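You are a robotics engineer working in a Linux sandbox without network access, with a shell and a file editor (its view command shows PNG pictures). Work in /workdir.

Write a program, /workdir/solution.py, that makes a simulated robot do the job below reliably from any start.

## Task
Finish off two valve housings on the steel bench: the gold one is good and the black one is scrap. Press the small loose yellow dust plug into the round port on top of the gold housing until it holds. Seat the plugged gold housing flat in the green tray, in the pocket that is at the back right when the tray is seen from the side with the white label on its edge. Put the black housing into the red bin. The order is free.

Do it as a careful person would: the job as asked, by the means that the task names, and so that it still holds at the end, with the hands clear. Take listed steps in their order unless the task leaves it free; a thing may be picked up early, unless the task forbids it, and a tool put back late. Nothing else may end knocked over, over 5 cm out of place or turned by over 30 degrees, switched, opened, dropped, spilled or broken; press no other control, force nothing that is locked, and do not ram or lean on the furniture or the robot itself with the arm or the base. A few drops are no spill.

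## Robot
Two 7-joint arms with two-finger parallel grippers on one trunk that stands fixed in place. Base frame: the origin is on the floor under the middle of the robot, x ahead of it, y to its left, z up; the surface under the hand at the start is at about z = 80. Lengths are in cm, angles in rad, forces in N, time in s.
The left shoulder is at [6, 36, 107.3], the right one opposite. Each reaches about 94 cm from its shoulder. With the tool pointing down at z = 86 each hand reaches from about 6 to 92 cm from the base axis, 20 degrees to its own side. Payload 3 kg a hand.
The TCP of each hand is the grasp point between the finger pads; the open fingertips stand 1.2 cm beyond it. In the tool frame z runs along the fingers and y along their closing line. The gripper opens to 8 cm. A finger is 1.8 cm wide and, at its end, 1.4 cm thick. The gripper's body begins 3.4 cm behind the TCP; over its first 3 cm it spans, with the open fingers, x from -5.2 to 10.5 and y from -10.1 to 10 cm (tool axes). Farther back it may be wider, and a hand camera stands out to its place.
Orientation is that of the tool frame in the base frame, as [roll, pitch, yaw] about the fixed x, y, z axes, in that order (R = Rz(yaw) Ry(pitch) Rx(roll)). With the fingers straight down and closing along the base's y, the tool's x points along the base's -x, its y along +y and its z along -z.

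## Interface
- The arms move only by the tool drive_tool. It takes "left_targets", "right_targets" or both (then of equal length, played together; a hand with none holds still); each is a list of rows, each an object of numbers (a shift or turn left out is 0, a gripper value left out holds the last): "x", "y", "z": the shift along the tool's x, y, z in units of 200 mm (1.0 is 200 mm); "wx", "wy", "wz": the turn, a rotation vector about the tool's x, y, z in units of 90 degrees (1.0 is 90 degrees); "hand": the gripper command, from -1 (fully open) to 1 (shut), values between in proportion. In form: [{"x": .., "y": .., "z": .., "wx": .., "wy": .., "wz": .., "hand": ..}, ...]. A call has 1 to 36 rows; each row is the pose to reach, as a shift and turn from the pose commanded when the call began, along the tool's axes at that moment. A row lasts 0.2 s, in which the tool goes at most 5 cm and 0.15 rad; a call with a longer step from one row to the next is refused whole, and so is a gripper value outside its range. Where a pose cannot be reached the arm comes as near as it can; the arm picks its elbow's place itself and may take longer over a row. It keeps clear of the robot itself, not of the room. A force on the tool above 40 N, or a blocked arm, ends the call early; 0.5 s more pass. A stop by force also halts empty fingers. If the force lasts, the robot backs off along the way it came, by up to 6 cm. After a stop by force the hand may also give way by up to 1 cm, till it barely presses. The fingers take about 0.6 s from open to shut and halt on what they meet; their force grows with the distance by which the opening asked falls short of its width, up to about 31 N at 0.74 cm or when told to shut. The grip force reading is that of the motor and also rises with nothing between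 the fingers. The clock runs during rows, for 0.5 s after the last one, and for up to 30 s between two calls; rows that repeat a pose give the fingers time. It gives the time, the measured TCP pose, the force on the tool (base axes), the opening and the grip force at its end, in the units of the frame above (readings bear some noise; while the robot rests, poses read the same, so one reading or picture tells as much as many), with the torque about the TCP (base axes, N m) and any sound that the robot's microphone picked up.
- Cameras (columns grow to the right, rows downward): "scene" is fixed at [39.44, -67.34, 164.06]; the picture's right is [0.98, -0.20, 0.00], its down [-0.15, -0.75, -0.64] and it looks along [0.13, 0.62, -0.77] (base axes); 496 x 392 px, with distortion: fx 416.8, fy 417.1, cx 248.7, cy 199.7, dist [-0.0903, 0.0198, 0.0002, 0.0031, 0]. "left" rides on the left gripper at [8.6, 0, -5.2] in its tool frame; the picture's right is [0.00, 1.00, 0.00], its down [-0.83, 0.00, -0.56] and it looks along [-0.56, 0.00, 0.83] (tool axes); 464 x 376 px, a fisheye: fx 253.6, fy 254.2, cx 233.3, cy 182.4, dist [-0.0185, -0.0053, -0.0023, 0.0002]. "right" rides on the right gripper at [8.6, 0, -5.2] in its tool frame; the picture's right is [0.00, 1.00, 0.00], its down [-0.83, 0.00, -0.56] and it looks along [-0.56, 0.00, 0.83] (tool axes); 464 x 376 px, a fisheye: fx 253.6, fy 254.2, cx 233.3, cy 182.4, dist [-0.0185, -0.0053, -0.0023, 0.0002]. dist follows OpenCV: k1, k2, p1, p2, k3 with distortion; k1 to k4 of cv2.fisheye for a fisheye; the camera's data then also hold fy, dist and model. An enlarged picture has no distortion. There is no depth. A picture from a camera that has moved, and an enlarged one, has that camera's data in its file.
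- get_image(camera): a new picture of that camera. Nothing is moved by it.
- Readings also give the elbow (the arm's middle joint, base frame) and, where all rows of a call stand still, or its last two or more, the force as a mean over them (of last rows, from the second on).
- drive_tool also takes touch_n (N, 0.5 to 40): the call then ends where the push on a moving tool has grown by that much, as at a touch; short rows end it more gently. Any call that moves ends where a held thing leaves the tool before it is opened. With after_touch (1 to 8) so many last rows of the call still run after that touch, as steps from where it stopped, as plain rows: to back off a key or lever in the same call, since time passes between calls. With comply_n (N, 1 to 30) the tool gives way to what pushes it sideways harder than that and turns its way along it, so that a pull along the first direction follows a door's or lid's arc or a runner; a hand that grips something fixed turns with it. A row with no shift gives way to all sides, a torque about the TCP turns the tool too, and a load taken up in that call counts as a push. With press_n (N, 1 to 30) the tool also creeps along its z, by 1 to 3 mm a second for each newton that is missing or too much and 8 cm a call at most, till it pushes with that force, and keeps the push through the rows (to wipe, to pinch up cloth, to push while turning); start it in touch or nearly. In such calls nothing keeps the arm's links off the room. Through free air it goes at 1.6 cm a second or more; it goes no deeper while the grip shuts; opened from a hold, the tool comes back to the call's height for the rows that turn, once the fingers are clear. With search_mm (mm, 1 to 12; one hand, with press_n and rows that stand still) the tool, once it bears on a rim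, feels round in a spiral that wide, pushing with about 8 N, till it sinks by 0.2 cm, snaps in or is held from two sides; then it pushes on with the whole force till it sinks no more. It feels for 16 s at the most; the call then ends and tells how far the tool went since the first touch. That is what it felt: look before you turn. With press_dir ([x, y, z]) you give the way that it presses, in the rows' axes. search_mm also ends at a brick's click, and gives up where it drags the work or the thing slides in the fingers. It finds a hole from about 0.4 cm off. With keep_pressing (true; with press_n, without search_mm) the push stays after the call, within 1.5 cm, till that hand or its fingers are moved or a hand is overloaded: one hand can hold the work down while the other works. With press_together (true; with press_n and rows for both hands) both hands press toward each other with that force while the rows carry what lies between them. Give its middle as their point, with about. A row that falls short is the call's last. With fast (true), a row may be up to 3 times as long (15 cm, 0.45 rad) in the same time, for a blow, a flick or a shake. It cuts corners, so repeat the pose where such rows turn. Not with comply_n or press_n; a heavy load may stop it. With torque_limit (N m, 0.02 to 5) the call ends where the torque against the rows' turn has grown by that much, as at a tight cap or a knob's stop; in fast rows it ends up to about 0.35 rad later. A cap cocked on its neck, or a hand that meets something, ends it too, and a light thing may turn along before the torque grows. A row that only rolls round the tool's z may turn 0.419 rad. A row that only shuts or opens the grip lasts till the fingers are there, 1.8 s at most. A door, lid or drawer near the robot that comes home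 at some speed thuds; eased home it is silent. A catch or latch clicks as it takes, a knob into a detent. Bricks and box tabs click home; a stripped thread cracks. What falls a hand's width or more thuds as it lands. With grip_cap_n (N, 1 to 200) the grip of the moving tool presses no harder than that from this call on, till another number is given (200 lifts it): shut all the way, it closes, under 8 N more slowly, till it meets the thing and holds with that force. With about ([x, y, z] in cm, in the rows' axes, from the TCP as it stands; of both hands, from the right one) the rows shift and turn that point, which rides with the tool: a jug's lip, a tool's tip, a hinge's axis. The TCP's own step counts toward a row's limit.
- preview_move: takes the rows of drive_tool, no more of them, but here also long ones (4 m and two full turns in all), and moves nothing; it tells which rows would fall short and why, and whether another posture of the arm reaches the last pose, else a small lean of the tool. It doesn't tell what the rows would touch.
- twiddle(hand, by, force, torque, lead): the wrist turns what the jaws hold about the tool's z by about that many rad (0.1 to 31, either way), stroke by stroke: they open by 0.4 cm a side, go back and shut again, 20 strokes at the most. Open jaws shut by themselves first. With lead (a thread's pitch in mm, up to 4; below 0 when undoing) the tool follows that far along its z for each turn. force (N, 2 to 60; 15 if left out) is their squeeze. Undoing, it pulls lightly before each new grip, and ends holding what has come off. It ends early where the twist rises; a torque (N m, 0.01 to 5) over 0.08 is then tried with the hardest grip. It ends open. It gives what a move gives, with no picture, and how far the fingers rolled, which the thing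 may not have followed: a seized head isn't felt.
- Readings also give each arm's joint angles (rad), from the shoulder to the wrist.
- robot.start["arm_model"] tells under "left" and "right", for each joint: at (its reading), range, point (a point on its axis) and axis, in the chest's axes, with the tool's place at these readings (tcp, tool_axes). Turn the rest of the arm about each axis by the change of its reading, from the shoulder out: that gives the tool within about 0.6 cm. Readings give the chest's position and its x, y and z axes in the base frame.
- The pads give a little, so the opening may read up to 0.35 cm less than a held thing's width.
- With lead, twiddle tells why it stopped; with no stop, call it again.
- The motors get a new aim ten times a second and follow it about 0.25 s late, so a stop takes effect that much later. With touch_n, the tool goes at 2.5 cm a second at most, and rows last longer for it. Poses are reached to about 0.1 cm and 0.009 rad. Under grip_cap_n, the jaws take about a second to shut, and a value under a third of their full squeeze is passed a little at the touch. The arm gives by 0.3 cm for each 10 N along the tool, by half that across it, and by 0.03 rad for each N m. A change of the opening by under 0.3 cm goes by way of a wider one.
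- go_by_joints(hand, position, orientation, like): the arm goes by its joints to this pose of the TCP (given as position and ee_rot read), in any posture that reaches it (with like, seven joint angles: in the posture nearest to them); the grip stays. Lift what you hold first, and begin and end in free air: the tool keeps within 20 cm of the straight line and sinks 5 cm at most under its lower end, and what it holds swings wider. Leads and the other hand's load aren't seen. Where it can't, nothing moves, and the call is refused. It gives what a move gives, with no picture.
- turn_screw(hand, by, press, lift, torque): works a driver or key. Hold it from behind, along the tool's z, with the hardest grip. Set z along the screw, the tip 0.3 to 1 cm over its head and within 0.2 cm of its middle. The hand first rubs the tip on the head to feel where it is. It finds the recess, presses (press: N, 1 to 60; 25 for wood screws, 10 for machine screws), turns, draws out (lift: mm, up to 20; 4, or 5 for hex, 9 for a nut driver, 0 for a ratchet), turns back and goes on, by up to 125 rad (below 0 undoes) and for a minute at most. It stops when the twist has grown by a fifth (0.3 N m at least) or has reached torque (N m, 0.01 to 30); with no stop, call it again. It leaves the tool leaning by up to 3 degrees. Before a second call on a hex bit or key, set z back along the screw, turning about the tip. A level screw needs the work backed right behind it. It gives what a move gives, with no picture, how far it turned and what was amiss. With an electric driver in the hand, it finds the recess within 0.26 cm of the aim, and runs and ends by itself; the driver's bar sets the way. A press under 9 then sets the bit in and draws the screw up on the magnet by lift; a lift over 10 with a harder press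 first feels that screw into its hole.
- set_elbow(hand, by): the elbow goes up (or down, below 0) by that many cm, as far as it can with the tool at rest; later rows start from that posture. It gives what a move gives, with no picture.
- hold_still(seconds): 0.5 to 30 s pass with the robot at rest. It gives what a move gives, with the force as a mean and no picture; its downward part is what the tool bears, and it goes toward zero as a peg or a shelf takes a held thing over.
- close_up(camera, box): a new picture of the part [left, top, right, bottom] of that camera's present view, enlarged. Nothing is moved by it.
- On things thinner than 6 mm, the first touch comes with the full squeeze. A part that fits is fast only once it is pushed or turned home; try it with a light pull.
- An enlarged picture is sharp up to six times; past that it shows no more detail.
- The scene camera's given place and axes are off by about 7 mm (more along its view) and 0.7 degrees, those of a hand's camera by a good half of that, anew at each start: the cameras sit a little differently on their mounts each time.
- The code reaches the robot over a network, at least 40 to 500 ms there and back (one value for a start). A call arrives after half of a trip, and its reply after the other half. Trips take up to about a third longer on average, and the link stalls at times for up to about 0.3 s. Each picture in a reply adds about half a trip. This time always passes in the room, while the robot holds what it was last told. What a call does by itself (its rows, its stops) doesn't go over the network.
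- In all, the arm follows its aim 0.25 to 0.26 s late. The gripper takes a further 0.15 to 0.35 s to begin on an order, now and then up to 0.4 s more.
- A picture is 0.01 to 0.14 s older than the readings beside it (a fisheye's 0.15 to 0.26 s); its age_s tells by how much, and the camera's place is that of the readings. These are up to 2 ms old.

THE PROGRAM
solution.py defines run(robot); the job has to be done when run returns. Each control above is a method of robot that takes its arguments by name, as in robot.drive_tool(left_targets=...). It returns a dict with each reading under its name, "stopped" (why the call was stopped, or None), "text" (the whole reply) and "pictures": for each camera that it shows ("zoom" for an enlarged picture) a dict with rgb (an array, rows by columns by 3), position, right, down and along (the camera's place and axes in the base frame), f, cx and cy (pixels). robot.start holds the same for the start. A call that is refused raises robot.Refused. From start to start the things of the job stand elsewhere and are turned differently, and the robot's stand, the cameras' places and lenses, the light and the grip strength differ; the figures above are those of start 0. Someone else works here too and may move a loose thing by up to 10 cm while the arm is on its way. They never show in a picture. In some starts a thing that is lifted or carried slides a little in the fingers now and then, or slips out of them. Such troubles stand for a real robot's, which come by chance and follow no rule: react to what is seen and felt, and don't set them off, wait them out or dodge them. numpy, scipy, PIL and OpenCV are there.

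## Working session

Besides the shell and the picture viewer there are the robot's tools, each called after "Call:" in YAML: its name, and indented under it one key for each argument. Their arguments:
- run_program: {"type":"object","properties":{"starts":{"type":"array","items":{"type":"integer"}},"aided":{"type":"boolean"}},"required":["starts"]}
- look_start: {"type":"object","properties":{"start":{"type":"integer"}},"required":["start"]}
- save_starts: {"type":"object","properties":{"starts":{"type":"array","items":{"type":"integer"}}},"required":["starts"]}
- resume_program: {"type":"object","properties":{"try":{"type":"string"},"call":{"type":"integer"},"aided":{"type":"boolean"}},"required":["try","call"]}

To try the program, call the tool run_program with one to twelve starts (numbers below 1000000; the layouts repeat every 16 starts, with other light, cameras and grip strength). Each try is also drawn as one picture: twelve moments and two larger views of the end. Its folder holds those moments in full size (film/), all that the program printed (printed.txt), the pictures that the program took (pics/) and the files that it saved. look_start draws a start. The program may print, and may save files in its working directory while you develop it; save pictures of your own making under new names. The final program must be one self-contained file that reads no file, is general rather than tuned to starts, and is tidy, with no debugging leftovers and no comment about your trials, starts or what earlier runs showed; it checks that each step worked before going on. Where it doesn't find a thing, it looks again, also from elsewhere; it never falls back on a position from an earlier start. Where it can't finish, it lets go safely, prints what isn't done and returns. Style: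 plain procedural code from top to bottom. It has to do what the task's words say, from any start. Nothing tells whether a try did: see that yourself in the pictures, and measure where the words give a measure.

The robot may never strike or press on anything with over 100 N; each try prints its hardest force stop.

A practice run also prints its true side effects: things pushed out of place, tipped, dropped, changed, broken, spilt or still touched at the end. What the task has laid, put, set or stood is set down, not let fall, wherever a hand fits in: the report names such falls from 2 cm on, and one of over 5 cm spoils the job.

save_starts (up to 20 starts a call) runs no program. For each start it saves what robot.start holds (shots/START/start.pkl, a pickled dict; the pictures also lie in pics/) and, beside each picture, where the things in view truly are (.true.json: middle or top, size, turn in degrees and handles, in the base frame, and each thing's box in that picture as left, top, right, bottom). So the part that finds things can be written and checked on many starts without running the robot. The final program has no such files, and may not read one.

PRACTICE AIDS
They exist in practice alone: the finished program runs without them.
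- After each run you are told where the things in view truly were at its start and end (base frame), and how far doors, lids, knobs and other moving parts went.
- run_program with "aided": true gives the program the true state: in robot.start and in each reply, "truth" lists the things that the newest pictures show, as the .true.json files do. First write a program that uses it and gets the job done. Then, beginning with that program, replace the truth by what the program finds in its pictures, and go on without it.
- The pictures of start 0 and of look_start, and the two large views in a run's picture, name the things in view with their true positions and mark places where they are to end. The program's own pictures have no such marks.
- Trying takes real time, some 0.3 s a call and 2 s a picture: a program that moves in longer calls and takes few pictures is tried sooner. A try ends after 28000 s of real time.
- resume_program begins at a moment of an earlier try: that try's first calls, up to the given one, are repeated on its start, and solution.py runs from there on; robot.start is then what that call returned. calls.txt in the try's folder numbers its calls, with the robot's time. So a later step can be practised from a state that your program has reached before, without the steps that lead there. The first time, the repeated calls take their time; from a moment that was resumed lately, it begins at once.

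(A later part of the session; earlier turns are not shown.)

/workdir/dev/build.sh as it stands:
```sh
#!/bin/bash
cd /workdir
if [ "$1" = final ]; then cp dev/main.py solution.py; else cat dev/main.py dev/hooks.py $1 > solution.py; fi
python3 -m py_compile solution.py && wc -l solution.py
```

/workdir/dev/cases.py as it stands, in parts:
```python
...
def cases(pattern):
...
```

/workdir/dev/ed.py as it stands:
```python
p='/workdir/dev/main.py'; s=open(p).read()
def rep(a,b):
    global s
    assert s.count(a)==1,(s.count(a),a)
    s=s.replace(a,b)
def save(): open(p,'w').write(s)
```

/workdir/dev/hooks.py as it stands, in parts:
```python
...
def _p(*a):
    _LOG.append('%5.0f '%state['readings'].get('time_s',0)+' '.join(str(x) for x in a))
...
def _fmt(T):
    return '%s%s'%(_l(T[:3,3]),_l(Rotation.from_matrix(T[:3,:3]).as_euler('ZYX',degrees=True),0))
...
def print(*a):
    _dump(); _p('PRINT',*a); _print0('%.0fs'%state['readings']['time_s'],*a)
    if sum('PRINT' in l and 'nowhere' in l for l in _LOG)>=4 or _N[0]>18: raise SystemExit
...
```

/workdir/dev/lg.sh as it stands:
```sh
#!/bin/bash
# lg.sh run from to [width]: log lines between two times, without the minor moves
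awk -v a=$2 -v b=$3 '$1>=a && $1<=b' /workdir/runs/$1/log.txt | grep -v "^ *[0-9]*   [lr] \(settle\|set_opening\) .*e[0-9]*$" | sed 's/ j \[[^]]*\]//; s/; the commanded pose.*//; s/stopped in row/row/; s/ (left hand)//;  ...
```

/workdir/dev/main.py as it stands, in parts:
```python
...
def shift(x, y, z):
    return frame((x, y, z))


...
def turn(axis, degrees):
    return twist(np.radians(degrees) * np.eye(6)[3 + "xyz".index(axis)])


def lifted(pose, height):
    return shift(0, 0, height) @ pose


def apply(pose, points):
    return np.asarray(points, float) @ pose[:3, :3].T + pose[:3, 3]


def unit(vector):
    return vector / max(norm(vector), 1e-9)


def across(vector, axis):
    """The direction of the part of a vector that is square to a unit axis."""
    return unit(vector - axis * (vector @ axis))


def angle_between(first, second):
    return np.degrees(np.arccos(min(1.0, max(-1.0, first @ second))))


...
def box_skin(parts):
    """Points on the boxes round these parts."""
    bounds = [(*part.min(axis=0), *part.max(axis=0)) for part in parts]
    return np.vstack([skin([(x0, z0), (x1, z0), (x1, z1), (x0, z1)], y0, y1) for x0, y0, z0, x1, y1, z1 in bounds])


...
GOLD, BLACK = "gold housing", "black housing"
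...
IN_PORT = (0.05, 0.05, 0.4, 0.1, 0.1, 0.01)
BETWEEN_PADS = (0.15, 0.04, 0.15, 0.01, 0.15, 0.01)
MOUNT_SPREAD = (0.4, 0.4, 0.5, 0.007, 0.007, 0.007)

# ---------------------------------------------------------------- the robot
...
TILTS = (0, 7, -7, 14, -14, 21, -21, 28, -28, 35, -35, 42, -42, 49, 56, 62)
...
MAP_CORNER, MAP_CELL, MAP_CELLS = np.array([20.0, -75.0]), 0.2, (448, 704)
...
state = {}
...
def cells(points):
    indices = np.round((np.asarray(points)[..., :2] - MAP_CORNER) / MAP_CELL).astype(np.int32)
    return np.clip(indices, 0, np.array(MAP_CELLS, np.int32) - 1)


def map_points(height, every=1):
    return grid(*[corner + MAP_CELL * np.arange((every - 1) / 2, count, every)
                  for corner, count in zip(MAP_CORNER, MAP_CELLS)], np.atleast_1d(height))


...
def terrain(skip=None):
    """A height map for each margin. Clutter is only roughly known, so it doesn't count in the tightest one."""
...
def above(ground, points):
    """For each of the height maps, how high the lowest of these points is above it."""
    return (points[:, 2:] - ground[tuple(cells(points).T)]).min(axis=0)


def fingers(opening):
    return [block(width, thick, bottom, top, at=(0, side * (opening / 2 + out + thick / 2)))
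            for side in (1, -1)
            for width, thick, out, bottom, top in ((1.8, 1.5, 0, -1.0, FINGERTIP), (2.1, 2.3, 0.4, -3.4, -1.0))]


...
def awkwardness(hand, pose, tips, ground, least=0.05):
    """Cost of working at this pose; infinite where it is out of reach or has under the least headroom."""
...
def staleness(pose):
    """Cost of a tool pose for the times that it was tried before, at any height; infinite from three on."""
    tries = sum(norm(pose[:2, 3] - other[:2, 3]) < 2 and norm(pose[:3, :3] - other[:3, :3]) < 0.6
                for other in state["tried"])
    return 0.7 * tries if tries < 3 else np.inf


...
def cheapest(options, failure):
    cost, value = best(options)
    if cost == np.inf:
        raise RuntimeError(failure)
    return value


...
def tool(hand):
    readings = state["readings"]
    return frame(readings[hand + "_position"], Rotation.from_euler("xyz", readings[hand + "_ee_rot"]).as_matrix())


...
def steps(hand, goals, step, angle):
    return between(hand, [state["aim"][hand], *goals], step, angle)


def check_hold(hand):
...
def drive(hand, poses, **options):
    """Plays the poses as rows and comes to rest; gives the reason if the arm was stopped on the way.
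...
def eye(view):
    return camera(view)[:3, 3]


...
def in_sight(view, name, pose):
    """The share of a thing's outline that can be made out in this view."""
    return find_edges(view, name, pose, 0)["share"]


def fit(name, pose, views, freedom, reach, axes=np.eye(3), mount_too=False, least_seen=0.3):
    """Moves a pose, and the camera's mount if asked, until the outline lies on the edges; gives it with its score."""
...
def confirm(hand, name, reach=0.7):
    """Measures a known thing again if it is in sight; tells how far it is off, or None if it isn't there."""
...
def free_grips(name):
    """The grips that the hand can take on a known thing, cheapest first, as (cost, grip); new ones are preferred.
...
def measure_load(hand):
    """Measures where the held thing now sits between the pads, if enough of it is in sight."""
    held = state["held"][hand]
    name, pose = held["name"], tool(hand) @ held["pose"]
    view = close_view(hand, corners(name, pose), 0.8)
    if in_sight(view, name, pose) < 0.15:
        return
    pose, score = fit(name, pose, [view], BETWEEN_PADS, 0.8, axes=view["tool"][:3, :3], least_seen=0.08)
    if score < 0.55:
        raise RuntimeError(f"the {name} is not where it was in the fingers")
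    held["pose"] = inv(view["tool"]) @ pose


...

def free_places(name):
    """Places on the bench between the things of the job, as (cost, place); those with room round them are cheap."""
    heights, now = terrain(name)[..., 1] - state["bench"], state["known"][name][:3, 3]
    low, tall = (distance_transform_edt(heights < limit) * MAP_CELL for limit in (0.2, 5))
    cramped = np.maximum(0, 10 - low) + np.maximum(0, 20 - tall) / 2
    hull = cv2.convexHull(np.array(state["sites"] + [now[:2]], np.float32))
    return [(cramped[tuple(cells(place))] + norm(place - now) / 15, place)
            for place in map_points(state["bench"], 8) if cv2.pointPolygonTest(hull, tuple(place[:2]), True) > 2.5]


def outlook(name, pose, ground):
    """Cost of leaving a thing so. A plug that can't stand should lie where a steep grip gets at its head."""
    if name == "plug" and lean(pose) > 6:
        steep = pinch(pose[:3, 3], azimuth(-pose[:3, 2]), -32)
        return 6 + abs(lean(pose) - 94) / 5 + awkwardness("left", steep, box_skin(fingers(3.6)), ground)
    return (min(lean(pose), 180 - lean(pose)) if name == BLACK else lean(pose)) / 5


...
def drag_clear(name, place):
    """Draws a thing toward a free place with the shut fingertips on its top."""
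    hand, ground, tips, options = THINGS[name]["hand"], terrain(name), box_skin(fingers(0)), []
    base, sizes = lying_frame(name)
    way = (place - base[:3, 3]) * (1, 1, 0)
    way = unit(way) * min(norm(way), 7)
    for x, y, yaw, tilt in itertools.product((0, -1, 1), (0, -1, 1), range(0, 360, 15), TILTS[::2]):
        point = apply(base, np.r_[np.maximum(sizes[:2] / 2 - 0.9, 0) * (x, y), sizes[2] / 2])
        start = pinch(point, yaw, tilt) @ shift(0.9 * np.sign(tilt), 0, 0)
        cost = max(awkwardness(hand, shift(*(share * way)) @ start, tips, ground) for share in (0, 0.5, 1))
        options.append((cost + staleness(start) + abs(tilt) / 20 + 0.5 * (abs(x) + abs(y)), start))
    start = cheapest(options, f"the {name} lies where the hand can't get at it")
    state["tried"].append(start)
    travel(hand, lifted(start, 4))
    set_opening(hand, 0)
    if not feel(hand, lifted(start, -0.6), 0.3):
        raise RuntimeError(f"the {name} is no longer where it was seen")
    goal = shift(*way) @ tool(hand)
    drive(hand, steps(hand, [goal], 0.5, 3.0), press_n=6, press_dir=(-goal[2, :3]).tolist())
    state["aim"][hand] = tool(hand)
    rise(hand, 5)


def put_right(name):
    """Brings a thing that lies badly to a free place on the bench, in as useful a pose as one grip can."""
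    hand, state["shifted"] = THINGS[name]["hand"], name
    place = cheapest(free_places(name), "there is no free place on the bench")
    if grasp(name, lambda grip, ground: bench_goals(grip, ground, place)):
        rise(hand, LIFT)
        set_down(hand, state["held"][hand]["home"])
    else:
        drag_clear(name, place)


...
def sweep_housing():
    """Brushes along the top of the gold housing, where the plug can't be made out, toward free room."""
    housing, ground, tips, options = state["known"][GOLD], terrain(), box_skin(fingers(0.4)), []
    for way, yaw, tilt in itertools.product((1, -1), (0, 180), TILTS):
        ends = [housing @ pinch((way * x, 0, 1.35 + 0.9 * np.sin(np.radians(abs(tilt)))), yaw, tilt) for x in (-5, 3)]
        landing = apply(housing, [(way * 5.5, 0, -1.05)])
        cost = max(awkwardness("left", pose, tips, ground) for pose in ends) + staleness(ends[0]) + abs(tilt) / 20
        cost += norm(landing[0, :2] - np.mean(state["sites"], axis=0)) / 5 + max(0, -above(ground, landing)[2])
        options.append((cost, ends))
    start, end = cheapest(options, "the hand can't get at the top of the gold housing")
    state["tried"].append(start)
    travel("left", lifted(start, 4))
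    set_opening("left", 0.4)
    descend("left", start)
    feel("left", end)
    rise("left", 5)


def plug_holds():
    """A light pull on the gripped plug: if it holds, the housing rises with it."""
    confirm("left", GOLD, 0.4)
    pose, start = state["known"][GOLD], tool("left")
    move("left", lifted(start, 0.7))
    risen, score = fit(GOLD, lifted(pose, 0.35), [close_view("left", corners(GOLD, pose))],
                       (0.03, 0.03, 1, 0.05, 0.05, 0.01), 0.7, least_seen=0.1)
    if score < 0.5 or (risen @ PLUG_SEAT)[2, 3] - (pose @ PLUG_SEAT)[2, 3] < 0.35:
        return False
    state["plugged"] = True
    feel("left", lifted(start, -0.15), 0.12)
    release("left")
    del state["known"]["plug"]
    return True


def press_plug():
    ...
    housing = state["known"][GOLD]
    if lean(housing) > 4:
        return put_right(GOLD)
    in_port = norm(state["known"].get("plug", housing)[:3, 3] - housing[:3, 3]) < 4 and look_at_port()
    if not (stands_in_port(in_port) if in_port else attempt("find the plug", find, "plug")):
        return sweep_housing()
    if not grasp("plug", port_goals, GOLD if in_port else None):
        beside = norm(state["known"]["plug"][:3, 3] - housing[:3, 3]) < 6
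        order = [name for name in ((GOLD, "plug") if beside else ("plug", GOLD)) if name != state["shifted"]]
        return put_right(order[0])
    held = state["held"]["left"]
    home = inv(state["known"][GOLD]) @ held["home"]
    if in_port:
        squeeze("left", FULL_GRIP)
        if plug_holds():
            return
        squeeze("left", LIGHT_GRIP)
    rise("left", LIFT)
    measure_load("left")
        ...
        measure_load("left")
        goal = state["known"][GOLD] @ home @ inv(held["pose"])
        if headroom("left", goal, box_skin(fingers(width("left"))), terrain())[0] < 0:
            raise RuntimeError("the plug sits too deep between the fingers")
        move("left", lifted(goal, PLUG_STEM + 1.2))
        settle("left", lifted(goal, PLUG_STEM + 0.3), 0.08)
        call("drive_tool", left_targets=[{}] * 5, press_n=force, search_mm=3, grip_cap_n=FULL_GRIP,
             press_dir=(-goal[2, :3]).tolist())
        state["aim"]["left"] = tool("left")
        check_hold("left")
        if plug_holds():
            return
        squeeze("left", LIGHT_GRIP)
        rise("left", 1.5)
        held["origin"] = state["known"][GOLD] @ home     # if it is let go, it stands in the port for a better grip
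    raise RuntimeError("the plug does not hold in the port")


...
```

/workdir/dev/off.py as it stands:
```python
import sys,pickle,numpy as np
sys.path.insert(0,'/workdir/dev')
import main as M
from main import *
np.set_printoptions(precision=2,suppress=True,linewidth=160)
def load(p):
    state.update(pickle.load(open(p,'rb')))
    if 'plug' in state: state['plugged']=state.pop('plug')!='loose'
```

View /workdir/view/a.jpg

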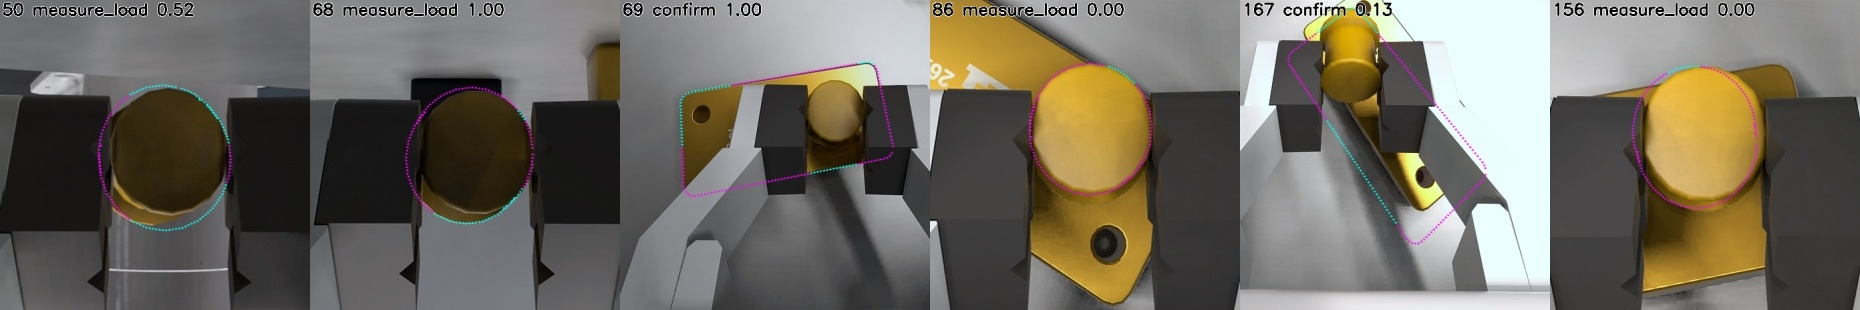

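```bash
cd /workdir/dev; cat > t15.py <<'EOF'
import sys,pickle,cv2,glob
sys.path.insert(0,'/workdir/dev')
from off import *
rows=[]
for d in sorted(glob.glob('/workdir/runs/02[5-9]_*')+glob.glob('/workdir/runs/030_*')):
    try: cs=pickle.load(open(d+'/cases.pkl','rb'))
    except Exception: continue
    for c in cs:
        if c['who']=='measure_load' and c['name']=='plug' and c['true']:
            st=dict(c['state']); 
            if 'plug' in st: st['plugged']=st.pop('plug')!='loose'
            state.update(st)
            v=dict(c['views'][0],tints={}); v['rgb']=cv2.imdecode(v['rgb'],1).astype(np.float32)/state['white'][v['hand']]
            p=c['a0']; sight=unit(p[:3,3]-eye(v)); ang=angle_between(-sight,p[:3,2]); ang=min(ang,180-ang)
            if ang>35: continue
            T=np.array(c['true']['centre']); s=v['tool'][:3,:3].T@sight
            axes=(v['tool']@turn('y',np.degrees(np.arctan2(s[0],s[2]))))[:3,:3]
            out=[]
            def e(q):
                x=q[:3,3]-T; a=x@p[:3,2]; return '%5.2f %4.2f'%(a,norm(x-a*p[:3,2]))
            for fr in (BETWEEN_PADS,(0.15,0.04,0.003,0.01,0.15,0.01),(0.15,0.04,0.003,0.01,0.003,0.01)):
                q,sc=fit('plug',p,[v],fr,0.8,axes=axes,least_seen=0.08)
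                out.append('%s S%.2f v%.2f r%3.0f'%(e(q),sc,in_sight(v,'plug',q),angle_between(q[:3,2],p[:3,2])))
            print(d[-11:],'%3d'%c['n'],'a%2.0f v%.2f |'%(ang,in_sight(v,'plug',p)),e(p),'|',' | '.join(out))
EOF
python3 t15.py
```

```text
025_start38  53 a 8 v0.53 |  0.09 0.10 |  0.35 0.16 S1.00 v0.58 r  6 |  0.08 0.16 S0.99 v0.57 r  4 |  0.08 0.17 S0.99 v0.56 r  2
025_start40  51 a 8 v0.54 |  0.11 0.18 |  0.70 0.09 S0.73 v0.63 r 10 |  0.11 0.07 S0.90 v0.66 r  6 |  0.10 0.12 S0.77 v0.65 r  5
025_start40  60 a 8 v0.55 | -0.07 0.12 | -0.36 0.18 S1.00 v0.67 r  0 | -0.07 0.20 S1.00 v0.67 r  2 | -0.07 0.20 S1.00 v0.66 r  1
025_start40  68 a 8 v0.53 |  0.11 0.13 | -0.50 0.24 S0.92 v0.63 r  3 |  0.10 0.23 S0.94 v0.57 r  5 |  0.10 0.25 S0.95 v0.58 r  4
025_start41  43 a11 v0.27 | -0.01 0.04 |  0.01 0.07 S1.00 v0.28 r  1 | -0.01 0.07 S1.00 v0.29 r  1 | -0.01 0.08 S1.00 v0.29 r  0
025_start43  97 a 5 v0.56 |  0.03 0.07 | -0.11 0.11 S1.00 v0.54 r  3 |  0.02 0.12 S1.00 v0.54 r  2 |  0.02 0.11 S1.00 v0.53 r  1
025_start44  45 a 8 v0.49 | -0.16 0.05 | -0.22 0.02 S1.00 v0.50 r  4 | -0.16 0.03 S1.00 v0.49 r  4 | -0.16 0.06 S0.96 v0.52 r  3
025_start44  64 a 8 v0.64 | -0.43 0.13 | -0.18 0.10 S1.00 v0.65 r  2 | -0.45 0.10 S1.00 v0.67 r  3 | -0.44 0.10 S1.00 v0.66 r  2
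026_start43  83 a 5 v0.52 |  0.24 0.16 |  0.39 0.13 S1.00 v0.56 r  5 |  0.23 0.13 S0.99 v0.55 r  5 |  0.23 0.15 S0.97 v0.58 r  3
026_start45  52 a 8 v0.55 |  0.27 0.28 |  0.19 0.09 S1.00 v0.55 r  2 |  0.24 0.08 S1.00 v0.54 r  2 |  0.24 0.08 S1.00 v0.54 r  2
026_start45  65 a 8 v0.54 | -0.01 0.07 |  0.02 0.09 S1.00 v0.53 r  2 | -0.01 0.09 S1.00 v0.55 r  2 | -0.01 0.09 S1.00 v0.54 r  1
029_start49  50 a 7 v0.54 |  0.49 0.15 |  1.09 0.08 S0.52 v0.56 r  9 |  0.48 0.10 S0.96 v0.65 r  5 |  0.48 0.11 S0.83 v0.65 r  4
029_start49  58 a 8 v0.56 |  0.04 0.06 | -0.09 0.16 S0.99 v0.70 r  1 |  0.04 0.16 S0.99 v0.70 r  1 |  0.04 0.17 S1.00 v0.69 r  1
029_start49  80 a 7 v0.60 | -0.06 0.06 | -0.06 0.16 S0.93 v0.70 r  0 | -0.06 0.16 S0.94 v0.70 r  0 | -0.06 0.16 S0.94 v0.70 r  0
029_start52  53 a 9 v0.50 |  0.17 0.12 |  0.22 0.16 S1.00 v0.49 r  8 |  0.17 0.16 S1.00 v0.48 r  7 |  0.17 0.20 S0.77 v0.51 r  4
029_start57  32 a 9 v0.56 | -0.18 0.06 | -0.23 0.11 S1.00 v0.57 r  1 | -0.18 0.11 S1.00 v0.57 r  1 | -0.18 0.11 S1.00 v0.57 r  1
029_start57  34 a 9 v0.17 | -0.29 0.07 | -0.29 0.10 S1.00 v0.17 r  2 | -0.29 0.10 S1.00 v0.17 r  2 | -0.28 0.09 S1.00 v0.18 r  0
029_start57  50 a 9 v0.28 |  0.07 0.13 | -0.05 0.05 S1.00 v0.26 r  3 |  0.07 0.13 S1.00 v0.37 r 10 |  0.05 0.04 S1.00 v0.25 r  0
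029_start57  52 a 6 v0.19 | -0.01 0.05 | -0.02 0.05 S1.00 v0.16 r  2 | -0.02 0.05 S1.00 v0.16 r  2 | -0.02 0.04 S1.00 v0.15 r  0
030_start51  68 a 8 v0.28 |  0.31 0.08 |  0.79 0.08 S1.00 v0.30 r  6 |  0.31 0.08 S0.95 v0.30 r  2 |  0.31 0.09 S0.95 v0.30 r  2
030_start51  91 a 9 v0.52 | -0.04 0.10 |  0.00 0.11 S1.00 v0.53 r  4 | -0.05 0.11 S1.00 v0.53 r  3 | -0.06 0.12 S1.00 v0.53 r  2
030_start54  84 a 8 v0.44 | -0.16 0.12 | -0.15 0.20 S1.00 v0.43 r  2 | -0.16 0.20 S1.00 v0.44 r  2 | -0.16 0.20 S1.00 v0.44 r  2
030_start54  86 a 7 v0.20 | -0.18 0.20 | -0.18 0.13 S0.00 v0.07 r  4 | -0.19 0.13 S0.00 v0.07 r  4 | -0.20 0.12 S0.00 v0.08 r  0
030_start54  94 a 8 v0.42 | -0.08 0.14 | -0.12 0.17 S1.00 v0.46 r  9 | -0.09 0.18 S1.00 v0.44 r  8 | -0.10 0.21 S0.52 v0.43 r  2
030_start54 163 a 8 v0.49 |  0.06 0.20 | -0.17 0.16 S1.00 v0.56 r  5 |  0.02 0.18 S0.99 v0.54 r  4 |  0.03 0.17 S0.94 v0.55 r  3
030_start60 154 a 7 v0.29 | -0.15 0.07 | -0.25 0.21 S1.00 v0.33 r  3 | -0.15 0.22 S0.98 v0.36 r  3 | -0.15 0.21 S1.00 v0.36 r  1
030_start60 156 a10 v0.18 | -0.20 0.16 | -0.23 0.20 S0.00 v0.08 r  4 | -0.20 0.16 S0.00 v0.18 r  0 | -0.23 0.25 S0.82 v0.08 r  0
030_start60 164 a 7 v0.28 | -0.09 0.05 | -0.11 0.18 S1.00 v0.25 r  2 | -0.10 0.18 S1.00 v0.25 r  2 | -0.10 0.17 S1.00 v0.25 r  0
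030_start60 179 a 7 v0.22 | -0.15 0.04 | -0.14 0.16 S1.00 v0.40 r  1 | -0.15 0.16 S1.00 v0.40 r  1 | -0.15 0.16 S1.00 v0.40 r  0
030_start61  79 a 7 v0.52 |  0.18 0.12 |  0.08 0.14 S0.99 v0.57 r  4 |  0.18 0.14 S0.99 v0.55 r  4 |  0.18 0.14 S0.99 v0.56 r  4
030_start62  30 a 7 v0.39 | -0.07 0.09 | -0.14 0.15 S0.97 v0.46 r  0 | -0.07 0.15 S0.98 v0.45 r  1 | -0.07 0.15 S0.95 v0.47 r  0
030_start63 107 a 9 v0.55 |  0.01 0.01 |  0.11 0.14 S1.00 v0.62 r  4 |  0.01 0.13 S1.00 v0.62 r  4 |  0.01 0.14 S1.00 v0.62 r  3
```

```bash
cd /workdir/dev; cat > e3.py <<'EOF'
from ed import *
import ed
rep('''    pose, score = fit(name, pose, [view], BETWEEN_PADS, 0.8, axes=view["tool"][:3, :3], least_seen=0.08)
    if score < 0.55:
        raise RuntimeError(f"the {name} is not where it was in the fingers")
    held["pose"] = inv(view["tool"]) @ pose
''','''    sight, closing = unit(pose[:3, 3] - eye(view)), view["tool"][:3, 1]
    axes = np.column_stack([np.cross(closing, across(sight, closing)), closing, across(sight, closing)])
    end_on = name == "plug" and abs(sight @ pose[:3, 2]) > 0.9
    pose, score = fit(name, pose, [view], END_ON if end_on else BETWEEN_PADS, 0.8, axes=axes, least_seen=0.08)
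    if score > 0.55:
        held["pose"] = inv(view["tool"]) @ pose
    elif in_sight(view, name, pose) > 0.2:
        raise RuntimeError(f"the {name} is not where it was in the fingers")
''')
rep('''BETWEEN_PADS = (0.15, 0.04, 0.15, 0.01, 0.15, 0.01)
''','''BETWEEN_PADS = (0.15, 0.04, 0.15, 0.01, 0.15, 0.01)
END_ON = (0.15, 0.04, 0.003, 0.01, 0.15, 0.01)
''')
a=ed.s.index('def free_places(name):'); b=ed.s.index('def outlook(')
ed.s=ed.s[:a]+'''def crowding(name, places):
    """For places on the bench, the cost of having little room round them or not lying amid the things of the job."""
    heights = terrain(name)[..., 1] - state["bench"]
    low, tall = (distance_transform_edt(heights < limit)[tuple(cells(places).T)] * MAP_CELL for limit in (0.2, 5))
    hull = cv2.convexHull(np.array(state["sites"] + [state["known"][name][:2, 3]], np.float32))
    inside = np.array([cv2.pointPolygonTest(hull, tuple(place[:2]), True) for place in places])
    return np.maximum(0, 10 - low) + np.maximum(0, 20 - tall) / 2 + 5 * np.maximum(0, 2.5 - inside)


'''+ed.s[b:]
rep('''    place = cheapest(free_places(name), "there is no free place on the bench")
''','''    places = map_points(state["bench"], 8)
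    place = places[np.argmin(crowding(name, places) + norm(places - state["known"][name][:3, 3], axis=1) / 15)]
''')
rep('''    goal = shift(*way) @ tool(hand)
    drive(hand, steps(hand, [goal], 0.5, 3.0), press_n=6, press_dir=(-goal[2, :3]).tolist())
    state["aim"][hand] = tool(hand)
''','''    pressed = lifted(tool(hand), -0.2)
    drive(hand, steps(hand, [pressed, shift(*way) @ pressed], 0.4, 3.0), touch_n=12)
''')
rep('''    housing, ground, tips, options = state["known"][GOLD], terrain(), box_skin(fingers(0.4)), []
    for way, yaw, tilt in itertools.product((1, -1), (0, 180), TILTS):
''','''    housing, ground, tips, options = state["known"][GOLD], terrain(), box_skin(fingers(0.4)), []
    landings = crowding(GOLD, apply(housing, [(6, 0, 0), (-6, 0, 0)]))
    for (way, landing), yaw, tilt in itertools.product(zip((1, -1), landings), (0, 180), TILTS):
''')
rep('''        landing = apply(housing, [(way * 5.5, 0, -1.05)])
        cost = max(awkwardness("left", pose, tips, ground) for pose in ends) + staleness(ends[0]) + abs(tilt) / 20
        cost += norm(landing[0, :2] - np.mean(state["sites"], axis=0)) / 5 + max(0, -above(ground, landing)[2])
        options.append((cost, ends))
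''','''        cost = max(awkwardness("left", pose, tips, ground) for pose in ends)
        options.append((cost + staleness(ends[0]) + abs(tilt) / 20 + landing / 2, ends))
''')
rep('''    confirm("left", GOLD, 0.4)
    pose, start''','''    if confirm("left", GOLD, 0.4) is None and confirm("left", GOLD, 1.3) is None:
        raise RuntimeError("the gold housing is no longer where it was seen")
    pose, start''')
rep('''        held["origin"] = state["known"][GOLD] @ home     # if it is let go, it stands in the port for a better grip
''','')
rep('''        state["aim"]["left"] = tool("left")
        check_hold("left")
''','''        state["aim"]["left"] = tool("left")
        held["origin"] = tool("left") @ held["pose"]     # if it has to be let go, it stands there for a new grip
        check_hold("left")
''')
rep('''        order = [name for name in ((GOLD, "plug") if beside else ("plug", GOLD)) if name != state["shifted"]]
        return put_right(order[0])
''','''        to_blame = state["shifted"] != GOLD if beside else state["shifted"] == "plug" and free_grips("plug")
        return put_right(GOLD if to_blame else "plug")
''')
save()
EOF
python3 e3.py; sed -n '/^def press_plug/,/^# ---/p' main.py
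```

```text
def press_plug():
    """Presses the loose plug into the port of the gold housing until it holds."""
    find(GOLD)
    find("tray")
    housing = state["known"][GOLD]
    if lean(housing) > 4:
        return put_right(GOLD)
    in_port = norm(state["known"].get("plug", housing)[:3, 3] - housing[:3, 3]) < 4 and look_at_port()
    if not (stands_in_port(in_port) if in_port else attempt("find the plug", find, "plug")):
        return sweep_housing()
    if not grasp("plug", port_goals, GOLD if in_port else None):
        beside = norm(state["known"]["plug"][:3, 3] - housing[:3, 3]) < 6
        to_blame = state["shifted"] != GOLD if beside else state["shifted"] == "plug" and free_grips("plug")
        return put_right(GOLD if to_blame else "plug")
    held = state["held"]["left"]
    home = inv(state["known"][GOLD]) @ held["home"]
    if in_port:
        squeeze("left", FULL_GRIP)
        if plug_holds():
            return
        squeeze("left", LIGHT_GRIP)
    rise("left", LIFT)
    measure_load("left")
    for force in (16, 22, 28, 28):
        travel("left", lifted(state["known"][GOLD] @ home @ inv(held["pose"]), PLUG_STEM + 1.7))
        off = confirm("left", GOLD)
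        if off is None:
            raise RuntimeError("the gold housing is no longer where it was seen")
        if off > 1.0:
            continue
        measure_load("left")
        goal = state["known"][GOLD] @ home @ inv(held["pose"])
        if headroom("left", goal, box_skin(fingers(width("left"))), terrain())[0] < 0:
            raise RuntimeError("the plug sits too deep between the fingers")
        move("left", lifted(goal, PLUG_STEM + 1.2))
        settle("left", lifted(goal, PLUG_STEM + 0.3), 0.08)
        call("drive_tool", left_targets=[{}] * 5, press_n=force, search_mm=3, grip_cap_n=FULL_GRIP,
             press_dir=(-goal[2, :3]).tolist())
        state["aim"]["left"] = tool("left")
        held["origin"] = tool("left") @ held["pose"]     # if it has to be let go, it stands there for a new grip
        check_hold("left")
        if plug_holds():
            return
        squeeze("left", LIGHT_GRIP)
        rise("left", 1.5)
    raise RuntimeError("the plug does not hold in the port")


# ---------------------------------------------------------------- the gold housing
```

```bash
cd /workdir/dev; sed -i 's/the plug sits too deep between the fingers/the plug has shifted too far in the fingers/' main.py; cat > tail_drag.py <<'EOF'

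# ======== test of dragging: no grip is offered at first ========
_grasp1=grasp
_REFUSE={GOLD:2,BLACK:2,'plug':4}
def grasp(name,goals,guide=None):
    if _REFUSE[name]>0:
        _REFUSE[name]-=1; _p('REFUSED grip',name,_fmt(state['known'][name])); return False
    return _grasp1(name,goals,guide)
EOF
./build.sh dev/tail_drag.py
```

```text
1621 solution.py
```

Call:
run_program:
  starts: [64,67,70,76]
  aided: true

```text
start 64: the program ran to its end; ended at 529 s after 297 calls; force stops 0; side effects: none; picture: runs/031_start64/film.png
truly, at the start (base frame, cm): valve housing middle [64.8, 8.2, 81.1], turned -96.0 degrees; green tray fourth pocket top [79.6, 5.2, 80.8], turned -92.0 degrees; valve housing middle [62.6, -5.6, 81.1], turned 95.0 degrees; reject bin top [56.1, -29.0, 80.4], turned -45.0 degrees; code reader middle [77.4, -19.9, 88.3], turned -160.0 degrees; reject bin middle [56.1, -29.0, 86.2], turned -45.0 degrees; dust plug middle [54.0, 18.0, 81.0], turned -90.0 degrees; sponge middle [76.0, -9.0, 81.6]; route card middle [74.0, -37.0, 80.1], turned -87.0 degrees; rubber stamp middle [85.0, -34.0, 83.9], turned -86.0 degrees; valve housing middle [72.5, 27.2, 81.9], turned -88.0 degrees
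truly, at the end (base frame, cm): valve housing middle [79.4, 5.2, 81.9], turned -91.0 degrees; green tray fourth pocket top [79.6, 5.2, 80.8], turned -92.0 degrees; valve housing middle [53.7, -30.0, 81.5], turned 136.0 degrees; reject bin top [56.1, -29.0, 80.4], turned -45.0 degrees; reject bin middle [56.1, -29.0, 86.2], turned -45.0 degrees; cell lamp switch middle [74.5, 48.2, 86.7], turned to 90.0 degrees (shut 0.0, open 90.0); valve housing middle [72.3, 36.6, 81.9], turned -88.0 degrees; start button middle [74.5, 53.2, 86.2], slid to -0.0 (shut 0.0, open 0.4)
truly, parts that move: cell lamp switch turns from 0 (shut) to 90 (open) degrees: 90 at the start, 90 to 90 on the way, 90 at the end; start button slides from 0 (shut) to 4 (open) mm: -0 at the start, -0 to -0 on the way, -0 at the end; reset button slides from 0 (shut) to 4 (open) mm: -0 at the start, -0 to -0 on the way, -0 at the end; gauge plunger slides from 0 (shut) to 29 (open) mm: -0 at the start, -0 to -0 on the way, -0 at the end; test button slides from 0 (shut) to 4 (open) mm: -0 at the start, -0 to -0 on the way, -0 at the end; tools drawer slides from 0 (shut) to 400 (open) mm: 0 at the start, 0 to 0 on the way, 0 at the end; ultrasonic bath timer knob turns from 0 (shut) to 270 (open) degrees: 0 at the start, 0 to 0 on the way, 0 at the end; parts scale tare button slides from 0 (shut) to 2 (open) mm: -0 at the start, -0 to -0 on the way, -0 at the end
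86s Could not put the black housing into the bin this time: the black housing slipped out of the fingers
290s Could not press the plug into the gold housing this time: the plug slipped out of the fingers
345s Could not press the plug into the gold housing this time: the plug is not where it was in the fingers
454s Could not seat the gold housing in the tray this time: the gold housing slipped out of the fingers
529s The job is done.

start 67: the program ran to its end; ended at 601 s after 320 calls; force stops 0; side effects: none; picture: runs/031_start67/film.png
truly, at the start (base frame, cm): valve housing middle [62.7, -7.0, 81.1], turned -19.0 degrees; green tray fourth pocket top [84.6, 0.2, 80.8], turned -92.0 degrees; valve housing middle [54.1, -11.5, 81.1], turned 70.0 degrees; reject bin top [58.8, -40.9, 80.4], turned -8.0 degrees; reject bin middle [58.8, -40.9, 86.2], turned -8.0 degrees; dust plug middle [59.0, 13.0, 81.0], turned -90.0 degrees; code reader middle [82.4, -24.9, 88.3], turned -160.0 degrees
truly, at the end (base frame, cm): valve housing middle [84.7, 0.3, 81.9], turned 88.0 degrees; green tray fourth pocket top [84.6, 0.2, 80.8], turned -92.0 degrees; valve housing middle [57.5, -43.2, 81.5], turned -9.0 degrees; reject bin top [58.8, -40.9, 80.4], turned -8.0 degrees; reject bin middle [58.8, -40.9, 86.2], turned -8.0 degrees; cell lamp switch middle [79.5, 43.2, 86.7], turned to 90.0 degrees (shut 0.0, open 90.0)
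truly, parts that move: cell lamp switch turns from 0 (shut) to 90 (open) degrees: 90 at the start, 90 to 90 on the way, 90 at the end; tools drawer slides from 0 (shut) to 400 (open) mm: 0 at the start, 0 to 0 on the way, 0 at the end; spares drawer slides from 0 (shut) to 400 (open) mm: 0 at the start, 0 to 0 on the way, 0 at the end; ultrasonic bath timer knob turns from 0 (shut) to 270 (open) degrees: 0 at the start, 0 to 0 on the way, 0 at the end; test button slides from 0 (shut) to 4 (open) mm: -0 at the start, -0 to -0 on the way, -0 at the end; start button slides from 0 (shut) to 4 (open) mm: -0 at the start, -0 to -0 on the way, -0 at the end; reset button slides from 0 (shut) to 4 (open) mm: -0 at the start, -0 to -0 on the way, -0 at the end; gauge plunger slides from 0 (shut) to 29 (open) mm: -0 at the start, -0 to -0 on the way, -0 at the end
414s Could not press the plug into the gold housing this time: the plug does not hold in the port
601s The job is done.

start 70: the program ran to its end; ended at 527 s after 237 calls; force stops 1, the hardest at 40 N; side effects: none; picture: runs/031_start70/film.png
truly, at the start (base frame, cm): valve housing middle [59.5, 2.4, 81.1], turned 107.0 degrees; green tray fourth pocket top [74.6, 10.2, 80.8], turned -92.0 degrees; valve housing middle [39.8, -2.1, 81.1], turned 43.0 degrees; reject bin top [54.0, -23.3, 80.4], turned 2.0 degrees; reject bin middle [54.0, -23.3, 86.2], turned 2.0 degrees; code reader middle [72.4, -14.9, 88.3], turned -160.0 degrees; dust plug middle [49.0, 23.0, 81.0], turned -90.0 degrees; valve housing middle [67.5, 32.2, 81.9], turned -89.0 degrees; valve housing middle [67.3, 41.6, 81.9], turned -89.0 degrees; dust plug middle [74.8, 20.9, 83.5], turned -92.0 degrees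; route card middle [69.0, -32.0, 80.1], turned -87.0 degrees; valve housing middle [74.7, 32.4, 81.9], turned -89.0 degrees; part tray middle [71.0, 37.0, 80.8], turned -89.0 degrees; cell lamp switch middle [69.5, 53.2, 86.7], turned to 90.0 degrees (shut 0.0, open 90.0); valve housing middle [75.0, 19.6, 81.9], turned -92.0 degrees
truly, at the end (base frame, cm): valve housing middle [74.6, 10.3, 81.9], turned 88.0 degrees; green tray fourth pocket top [74.6, 10.2, 80.8], turned -92.0 degrees; valve housing middle [53.2, -25.7, 81.5], turned 2.0 degrees; reject bin top [54.0, -23.3, 80.4], turned 2.0 degrees; reject bin middle [54.0, -23.3, 86.2], turned 2.0 degrees; cell lamp switch middle [69.5, 53.2, 86.7], turned to 90.0 degrees (shut 0.0, open 90.0); valve housing middle [67.3, 41.6, 81.9], turned -89.0 degrees; valve housing middle [67.5, 32.2, 81.9], turned -89.0 degrees; start button middle [69.5, 58.2, 86.2], slid to -0.0 (shut 0.0, open 0.4); part tray middle [71.0, 37.0, 80.8], turned -89.0 degrees; ink pad middle [73.0, -47.0, 80.8], turned -93.0 degrees; route card middle [69.0, -32.0, 80.1], turned -87.0 degrees; reset button middle [69.5, 62.8, 86.2], slid to -0.0 (shut 0.0, open 0.4)
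truly, parts that move: cell lamp switch turns from 0 (shut) to 90 (open) degrees: 90 at the start, 90 to 90 on the way, 90 at the end; start button slides from 0 (shut) to 4 (open) mm: -0 at the start, -0 to -0 on the way, -0 at the end; reset button slides from 0 (shut) to 4 (open) mm: -0 at the start, -0 to -0 on the way, -0 at the end; ultrasonic bath timer knob turns from 0 (shut) to 270 (open) degrees: 0 at the start, 0 to 0 on the way, 0 at the end; test button slides from 0 (shut) to 4 (open) mm: -0 at the start, -0 to -0 on the way, -0 at the end; gauge plunger slides from 0 (shut) to 29 (open) mm: -0 at the start, -0 to -0 on the way, -0 at the end; tester clamp turns from 0 (shut) to 100 (open) degrees: 100 at the start, 100 to 100 on the way, 100 at the end; parts scale tare button slides from 0 (shut) to 2 (open) mm: -0 at the start, -0 to -0 on the way, -0 at the end
59s Could not put the black housing into the bin this time: the black housing is no longer where it was seen
527s The job is done.

start 76: the program ran to its end; ended at 418 s after 237 calls; force stops 1, the hardest at 40 N; side effects: none; picture: runs/031_start76/film.png
truly, at the start (base frame, cm): valve housing middle [51.9, 6.3, 81.1], turned 108.0 degrees; green tray fourth pocket top [79.6, 5.2, 80.8], turned -92.0 degrees; valve housing middle [58.2, 1.7, 81.1], turned -67.0 degrees; reject bin top [59.4, -45.8, 80.4], turned 9.0 degrees; dust plug middle [79.8, 15.9, 83.5], turned -92.0 degrees; valve housing middle [72.5, 27.2, 81.9], turned -89.0 degrees; valve housing middle [80.0, 14.6, 81.9], turned -92.0 degrees; part tray middle [76.2, 10.0, 80.8], turned -92.0 degrees; dust plug middle [54.0, 18.0, 81.0], turned -90.0 degrees; valve housing middle [79.7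, 27.4, 81.9], turned -89.0 degrees; reject bin middle [59.4, -45.8, 86.2], turned 9.0 degrees; part tray middle [76.0, 32.0, 80.8], turned -89.0 degrees; valve housing middle [72.3, 36.6, 81.9], turned -89.0 degrees; code reader middle [77.4, -19.9, 88.3], turned -160.0 degrees; cell lamp switch middle [74.5, 48.2, 86.7], turned to 90.0 degrees (shut 0.0, open 90.0); sponge middle [76.0, -9.0, 81.6]
truly, at the end (base frame, cm): valve housing middle [79.5, 5.1, 81.9], turned 88.0 degrees; green tray fourth pocket top [79.6, 5.2, 80.8], turned -92.0 degrees; valve housing middle [58.7, -48.2, 81.5], turned -170.0 degrees; reject bin top [59.4, -45.8, 80.4], turned 9.0 degrees; reject bin middle [59.4, -45.8, 86.2], turned 9.0 degrees; cell lamp switch middle [74.5, 48.2, 86.7], turned to 90.0 degrees (shut 0.0, open 90.0); valve housing middle [72.3, 36.6, 81.9], turned -89.0 degrees; start button middle [74.5, 53.2, 86.2], slid to -0.0 (shut 0.0, open 0.4); reset button middle [74.5, 57.8, 86.2], slid to -0.0 (shut 0.0, open 0.4)
truly, parts that move: cell lamp switch turns from 0 (shut) to 90 (open) degrees: 90 at the start, 90 to 90 on the way, 90 at the end; start button slides from 0 (shut) to 4 (open) mm: -0 at the start, -0 to -0 on the way, -0 at the end; reset button slides from 0 (shut) to 4 (open) mm: -0 at the start, -0 to -0 on the way, -0 at the end; test button slides from 0 (shut) to 4 (open) mm: -0 at the start, -0 to -0 on the way, -0 at the end; gauge plunger slides from 0 (shut) to 29 (open) mm: -0 at the start, -0 to -0 on the way, -0 at the end; tools drawer slides from 0 (shut) to 400 (open) mm: 0 at the start, 0 to 0 on the way, 0 at the end; ultrasonic bath timer knob turns from 0 (shut) to 270 (open) degrees: 0 at the start, 0 to 0 on the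 way, 0 at the end; spray bottle trigger turns from 0 (shut) to 20 (open) degrees: -0 at the start, -0 to -0 on the way, -0 at the end
418s The job is done.
```

```bash
cd /workdir; sed -i "s/    ex=\[l for l in r\['text'\].split('\\\\n') if not l.startswith((/    ex=[l for l in r['text'].split('\\\\n') if not l.startswith(('stops so far',/" dev/hooks.py; grep -n "ex=" dev/hooks.py; for d in runs/031_*; do echo "== $d"; grep -h "REFUSED\|drag_clear [0-9]\|passed its limit\|PRINT" $d/log.txt | sed 's/ j \[[^]]*\]//; s/!! stops so far[^!]*//' | cut -c1-170; done
```

```text
49:    ex=[l for l in r['text'].split('\n') if not l.startswith(('stops so far','left_','right_','chest','time_s','left joints','right joints'))]
== runs/031_start64
   34 REFUSED grip black housing [62.52 -5.63 81.03][95 0 0]
   34 REFUSED grip black housing [62.52 -5.63 81.03][95 0 0]
   52   r drag_clear 16 [57.4 -3.9 83.4 120.1 -0.1 0] w 0.0 F [-2 0 3] e6
   86 PRINT Could not put the black housing into the bin this time: the black housing slipped out of the fingers
  175 REFUSED grip plug [54.03 17.91 81.01][-2 0 0]
  175 REFUSED grip plug [54.03 17.91 81.01][-2 0 0]
  191   l drag_clear 21 [55.3 10.9 83.1 -0.3 0.2 0] w 0.02 F [0 -1 0] e1
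  210 REFUSED grip plug [54.37 16.14 80.7][98 86 180]
  210 REFUSED grip gold housing [64.84 8.11 81.08][-96 0 0]
  223   l drag_clear 21 [63.7 7.5 83.4 0.1 0 0] w 0.0 F [0 -1 3] e1 !! stopped in row 6 (left hand): the force on the tool changed by as much as was asked; the commanded 
  244 REFUSED grip plug [54.37 16.15 80.76][98 86 180]
  290 PRINT Could not press the plug into the gold housing this time: the plug slipped out of the fingers
  345 PRINT Could not press the plug into the gold housing this time: the plug is not where it was in the fingers
  430 REFUSED grip gold housing [64.66 7.56 81.07][-97 0 0]
  454 PRINT Could not seat the gold housing in the tray this time: the gold housing slipped out of the fingers
  529 PRINT The job is done.
== runs/031_start67
   34 REFUSED grip black housing [53.96 -11.5 81.1][70 0 0]
   34 REFUSED grip black housing [53.96 -11.5 81.1][70 0 0]
   54   r drag_clear 21 [57.8 -5.5 83.4 165 0 0] w 0.0 F [-2 -2 6] e5
  146 REFUSED grip plug [58.89 12.92 80.98][12 0 0]
  146 REFUSED grip plug [58.89 12.92 80.98][12 0 0]
  161   l drag_clear 21 [60.5 6.1 83.2 0.4 0.1 -0.2] w 0.0 F [0 0 0] e1
  182 REFUSED grip plug [59.24 11.17 80.7][102 86 180]
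  182 REFUSED grip gold housing [62.56 -7.07 81.05][-19 0 0]
  198   l drag_clear 21 [59.2 -1 83.4 -0.3 0.1 0.2] w 0.02 F [1 -1 5] e1
  218 REFUSED grip plug [59.23 11.18 80.71][102 86 180]
  414 PRINT Could not press the plug into the gold housing this time: the plug does not hold in the port
  494 REFUSED grip gold housing [59.63 0.72 81.04][-21 0 0]
  601 PRINT The job is done.
== runs/031_start70
   46 REFUSED grip black housing [39.81 -2.21 81.06][43 0 0]
   46 REFUSED grip black housing [39.81 -2.21 81.06][43 0 0]
   59 PRINT Could not put the black housing into the bin this time: the black housing is no longer where it was seen
  166 REFUSED grip plug [49.13 22.95 81.04][6 0 0]
  166 REFUSED grip plug [49.13 22.95 81.04][6 0 0]
  184   l drag_clear 21 [49.3 15.9 83.2 0.2 0.3 0.2] w 0.0 F [0 0 0] e2
  209 REFUSED grip plug [49.4 21.18 80.74][91 86 180]
  209 REFUSED grip gold housing [59.61 2.34 81.08][107 0 0]
  227   l drag_clear 21 [53.6 5.7 83.4 -0.1 0 0.1] w 0.0 F [1 -1 6] e1
  253 REFUSED grip plug [49.39 21.17 80.78][91 86 -180]
  306   l feel 20 [51.1 18.6 81.4 53.9 7.1 0] w 1.47 F [0 -1 0] e3 !! stopped in row 15 (left hand): the force on the tool passed its limit at 40 N (the readings are from
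  409 REFUSED grip gold housing [53.68 5.45 81.09][106 0 0]
  527 PRINT The job is done.
== runs/031_start76
   33 REFUSED grip black housing [58.11 1.79 81.3][113 0 0]
   33 REFUSED grip black housing [58.11 1.79 81.3][113 0 0]
   50   r drag_clear 21 [57.9 -5.1 83.4 0.1 -0.1 -0.1] w 0.01 F [-1 3 6] e4
  138 REFUSED grip plug [53.86 18.06 81.01][4 0 0]
  138 REFUSED grip plug [53.86 18.06 81.01][4 0 0]
  154   l drag_clear 21 [58.1 12.5 83.1 -0.1 0.1 -0.1] w 0.0 F [1 -1 0] e1
  174 REFUSED grip plug [54.79 16.15 80.69][124 86 -180]
  174 REFUSED grip gold housing [51.75 6.37 81.03][108 0 0]
  186   l drag_clear 15 [53.1 5.6 83.4 0.3 0.1 0] w 1.39 F [0 0 0] e1 !! stopped in row 6 (left hand): the force on the tool passed its limit at 40 N (the readings are fr
  206 REFUSED grip plug [54.82 16.13 80.66][125 86 180]
  320 REFUSED grip gold housing [52.84 5.56 81.02][106 0 0]
  418 PRINT The job is done.
```

```bash
cd /workdir; grep -h "passed its limit" runs/031_start7[06]/log.txt | cut -c1-420; dev/lg.sh 031_start70 253 335 150 | grep -v "spot\|travel\|rise" | sed 's/!! stops so far[^!]*//' | cut -c1-150; echo; dev/lg.sh 031_start64 325 346 170 | grep "#"; dev/lg.sh 031_start67 330 500 250 | grep "press_plug 5\|plug_holds gold\|measure_load\|stands_in\|LOOK" | cut -c1-210
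```

```text
  306   l feel 20 [51.1 18.6 81.4 53.9 7.1 0] w 1.47 F [0 -1 0] j [0.6 0.3 -0.2 2.4 0.4 0.5 0.9] e3 !! stops so far: 1, the hardest at 40 N !! stopped in row 15 (left hand): the force on the tool passed its limit at 40 N (the readings are from after the stop); the commanded pose is now the measured one
  186   l drag_clear 15 [53.1 5.6 83.4 0.3 0.1 0] w 1.39 F [0 0 0] j [0.5 0.4 0.1 2.2 -0.1 0.5 0.6] e1 !! stops so far: 1, the hardest at 40 N !! stopped in row 6 (left hand): the force on the tool passed its limit at 40 N (the readings are from after the stop); the commanded pose is now the measured one
  253 #35 measure plug [49.39 21.17 80.78][91 86 -180] S0.98 err[0.1 0 0.1] T(173.0,93)  
  253 REFUSED grip plug [49.39 21.17 80.78][91 86 -180]
  280 #36 confirm plug [49.41 21.2 80.72][90 86 -180] S1.00 err[0.1 0 0] T(173.0,93)  
  282   l grasp 3 [49.5 21.1 85 -89.7 4 -0.1] w 3.56 e0
  285   l feel 10 [49.4 21.1 81.7 -89.7 4 -0.1] w 3.56 e0
  285 #37 confirm plug [49.41 21.2 80.75][90 86 -180] S0.99 err[0.1 0 0.1] T(173.0,93)  
  294   l squeeze 4 [49.4 21.1 81.4 -89.7 4 -0.1] w 1.47 e0
  306   l feel 20 [51.1 18.6 81.4 53.9 7.1 0] w 1.47 e3 !! row 15: the force on the tool passed its limit at 4
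  308   l set_opening 2 [51.1 18.6 81.3 53.9 7.1 0] w 3.04 e3 
  312   l set_opening 2 [51.1 18.5 86.4 53.9 7.1 0] w 7.98 e2 
  317   l go_to_lookout 0 [55 10.2 114.1 0.3 14.9 0] w 7.98 e1 
  322 #39 measure gold [53.55 5.54 81.06][107 0 0] S1.00 err[0.1 -0.1 0] T(107.0,0)  
  333 #42 measure plug [51.57 18.31 80.77][-124 86 180] S0.93 err[0.1 0 0.1] T(150.0,93)  

  333 #49 confirm plug [59.26 4.58 80.7][10 86 180] S1.00 err[0.1 -0.1 0] T(108.0,93)  
  337 #50 confirm plug [59.26 4.58 80.76][10 86 180] S0.93 err[0.1 -0.1 0.1] T(108.0,93)  
  345 #51 measure_load plug [59.21 4.63 83.44][-169 87 2] S0.51 err[0 0 0] T(105.0,92)  inhand [-0.6 0.06 1.33][0 -55 -179]
  352   l press_plug 5 [57 -0.6 83.6 -145.6 60.2 0.7] w 1.21 F [-2 2 10] e1 !! the left tool went since the first touch: [0.04, 0.43, -0.02]
  354 #52 plug_holds gold [59.34 -0.17 81.11][-21 0 -1] S1.00 err[-0.2 -0.1 0] T(-21.0,0)  
  380   l press_plug 5 [57.2 -0.4 83.6 -141.8 59.8 0.8] w 1.23 F [-2 -2 8] e1 !! the left tool went since the first touch: [-0.09, 0.24, -0.01]
  382 #55 plug_holds gold [59.41 0.26 81.18][-23 1 -5] S1.00 err[-0.2 -0.1 0.1] T(-23.0,0)  
  409   l press_plug 5 [57.4 0.3 83.6 -145.9 60.3 1.3] w 1.22 F [-1 -1 7] e1 !! the left tool went since the first touch: [0.05, 0.3, -0.02]
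  411 #58 plug_holds gold [59.62 0.84 81.15][-21 2 -1] S0.85 err[-0.2 -0.2 0.1] T(-21.0,0)  
  445 LOOK 2
  445 #62 stands_in_port plug [58.34 1.03 82.74][-21 0 0] S1.00 err[-0.2 -0.1 -0.1] T(-9.0,0)  
  466 #66 plug_holds gold [59.6 0.75 81.04][-21 0 -1] S1.00 err[-0.1 -0.1 -0.1] T(-21.0,0)  
  469 #67 measure_load plug [58.34 0.99 86.01][-21 0 1] S0.99 err[-0.2 -0.1 -0.1] T(-11.0,0)  inhand [-0.01 -0.09 1.17][89 0 -179]
  470 #69 measure_load plug [58.34 1.1 85.02][-21 -1 0] S1.00 err[-0.2 -0.1 -0.1] T(-11.0,0)  inhand [-0.01 -0.09 1.15][89 0 -179]
  475   l press_plug 5 [58.4 1 83.7 -112 -1.1 -0.2] w 1.22 e1 !! the left tool went since the first touch: [0.05, -0.04, -0.07] !! heard: snap !! row 5: it sank and bears again, or is held from two sides
  477 #71 plug_holds gold [59.6 0.75 81.65][-21 0 -1] S1.00 err[-0.1 -0.1 -0.1] T(-21.0,1)  
```

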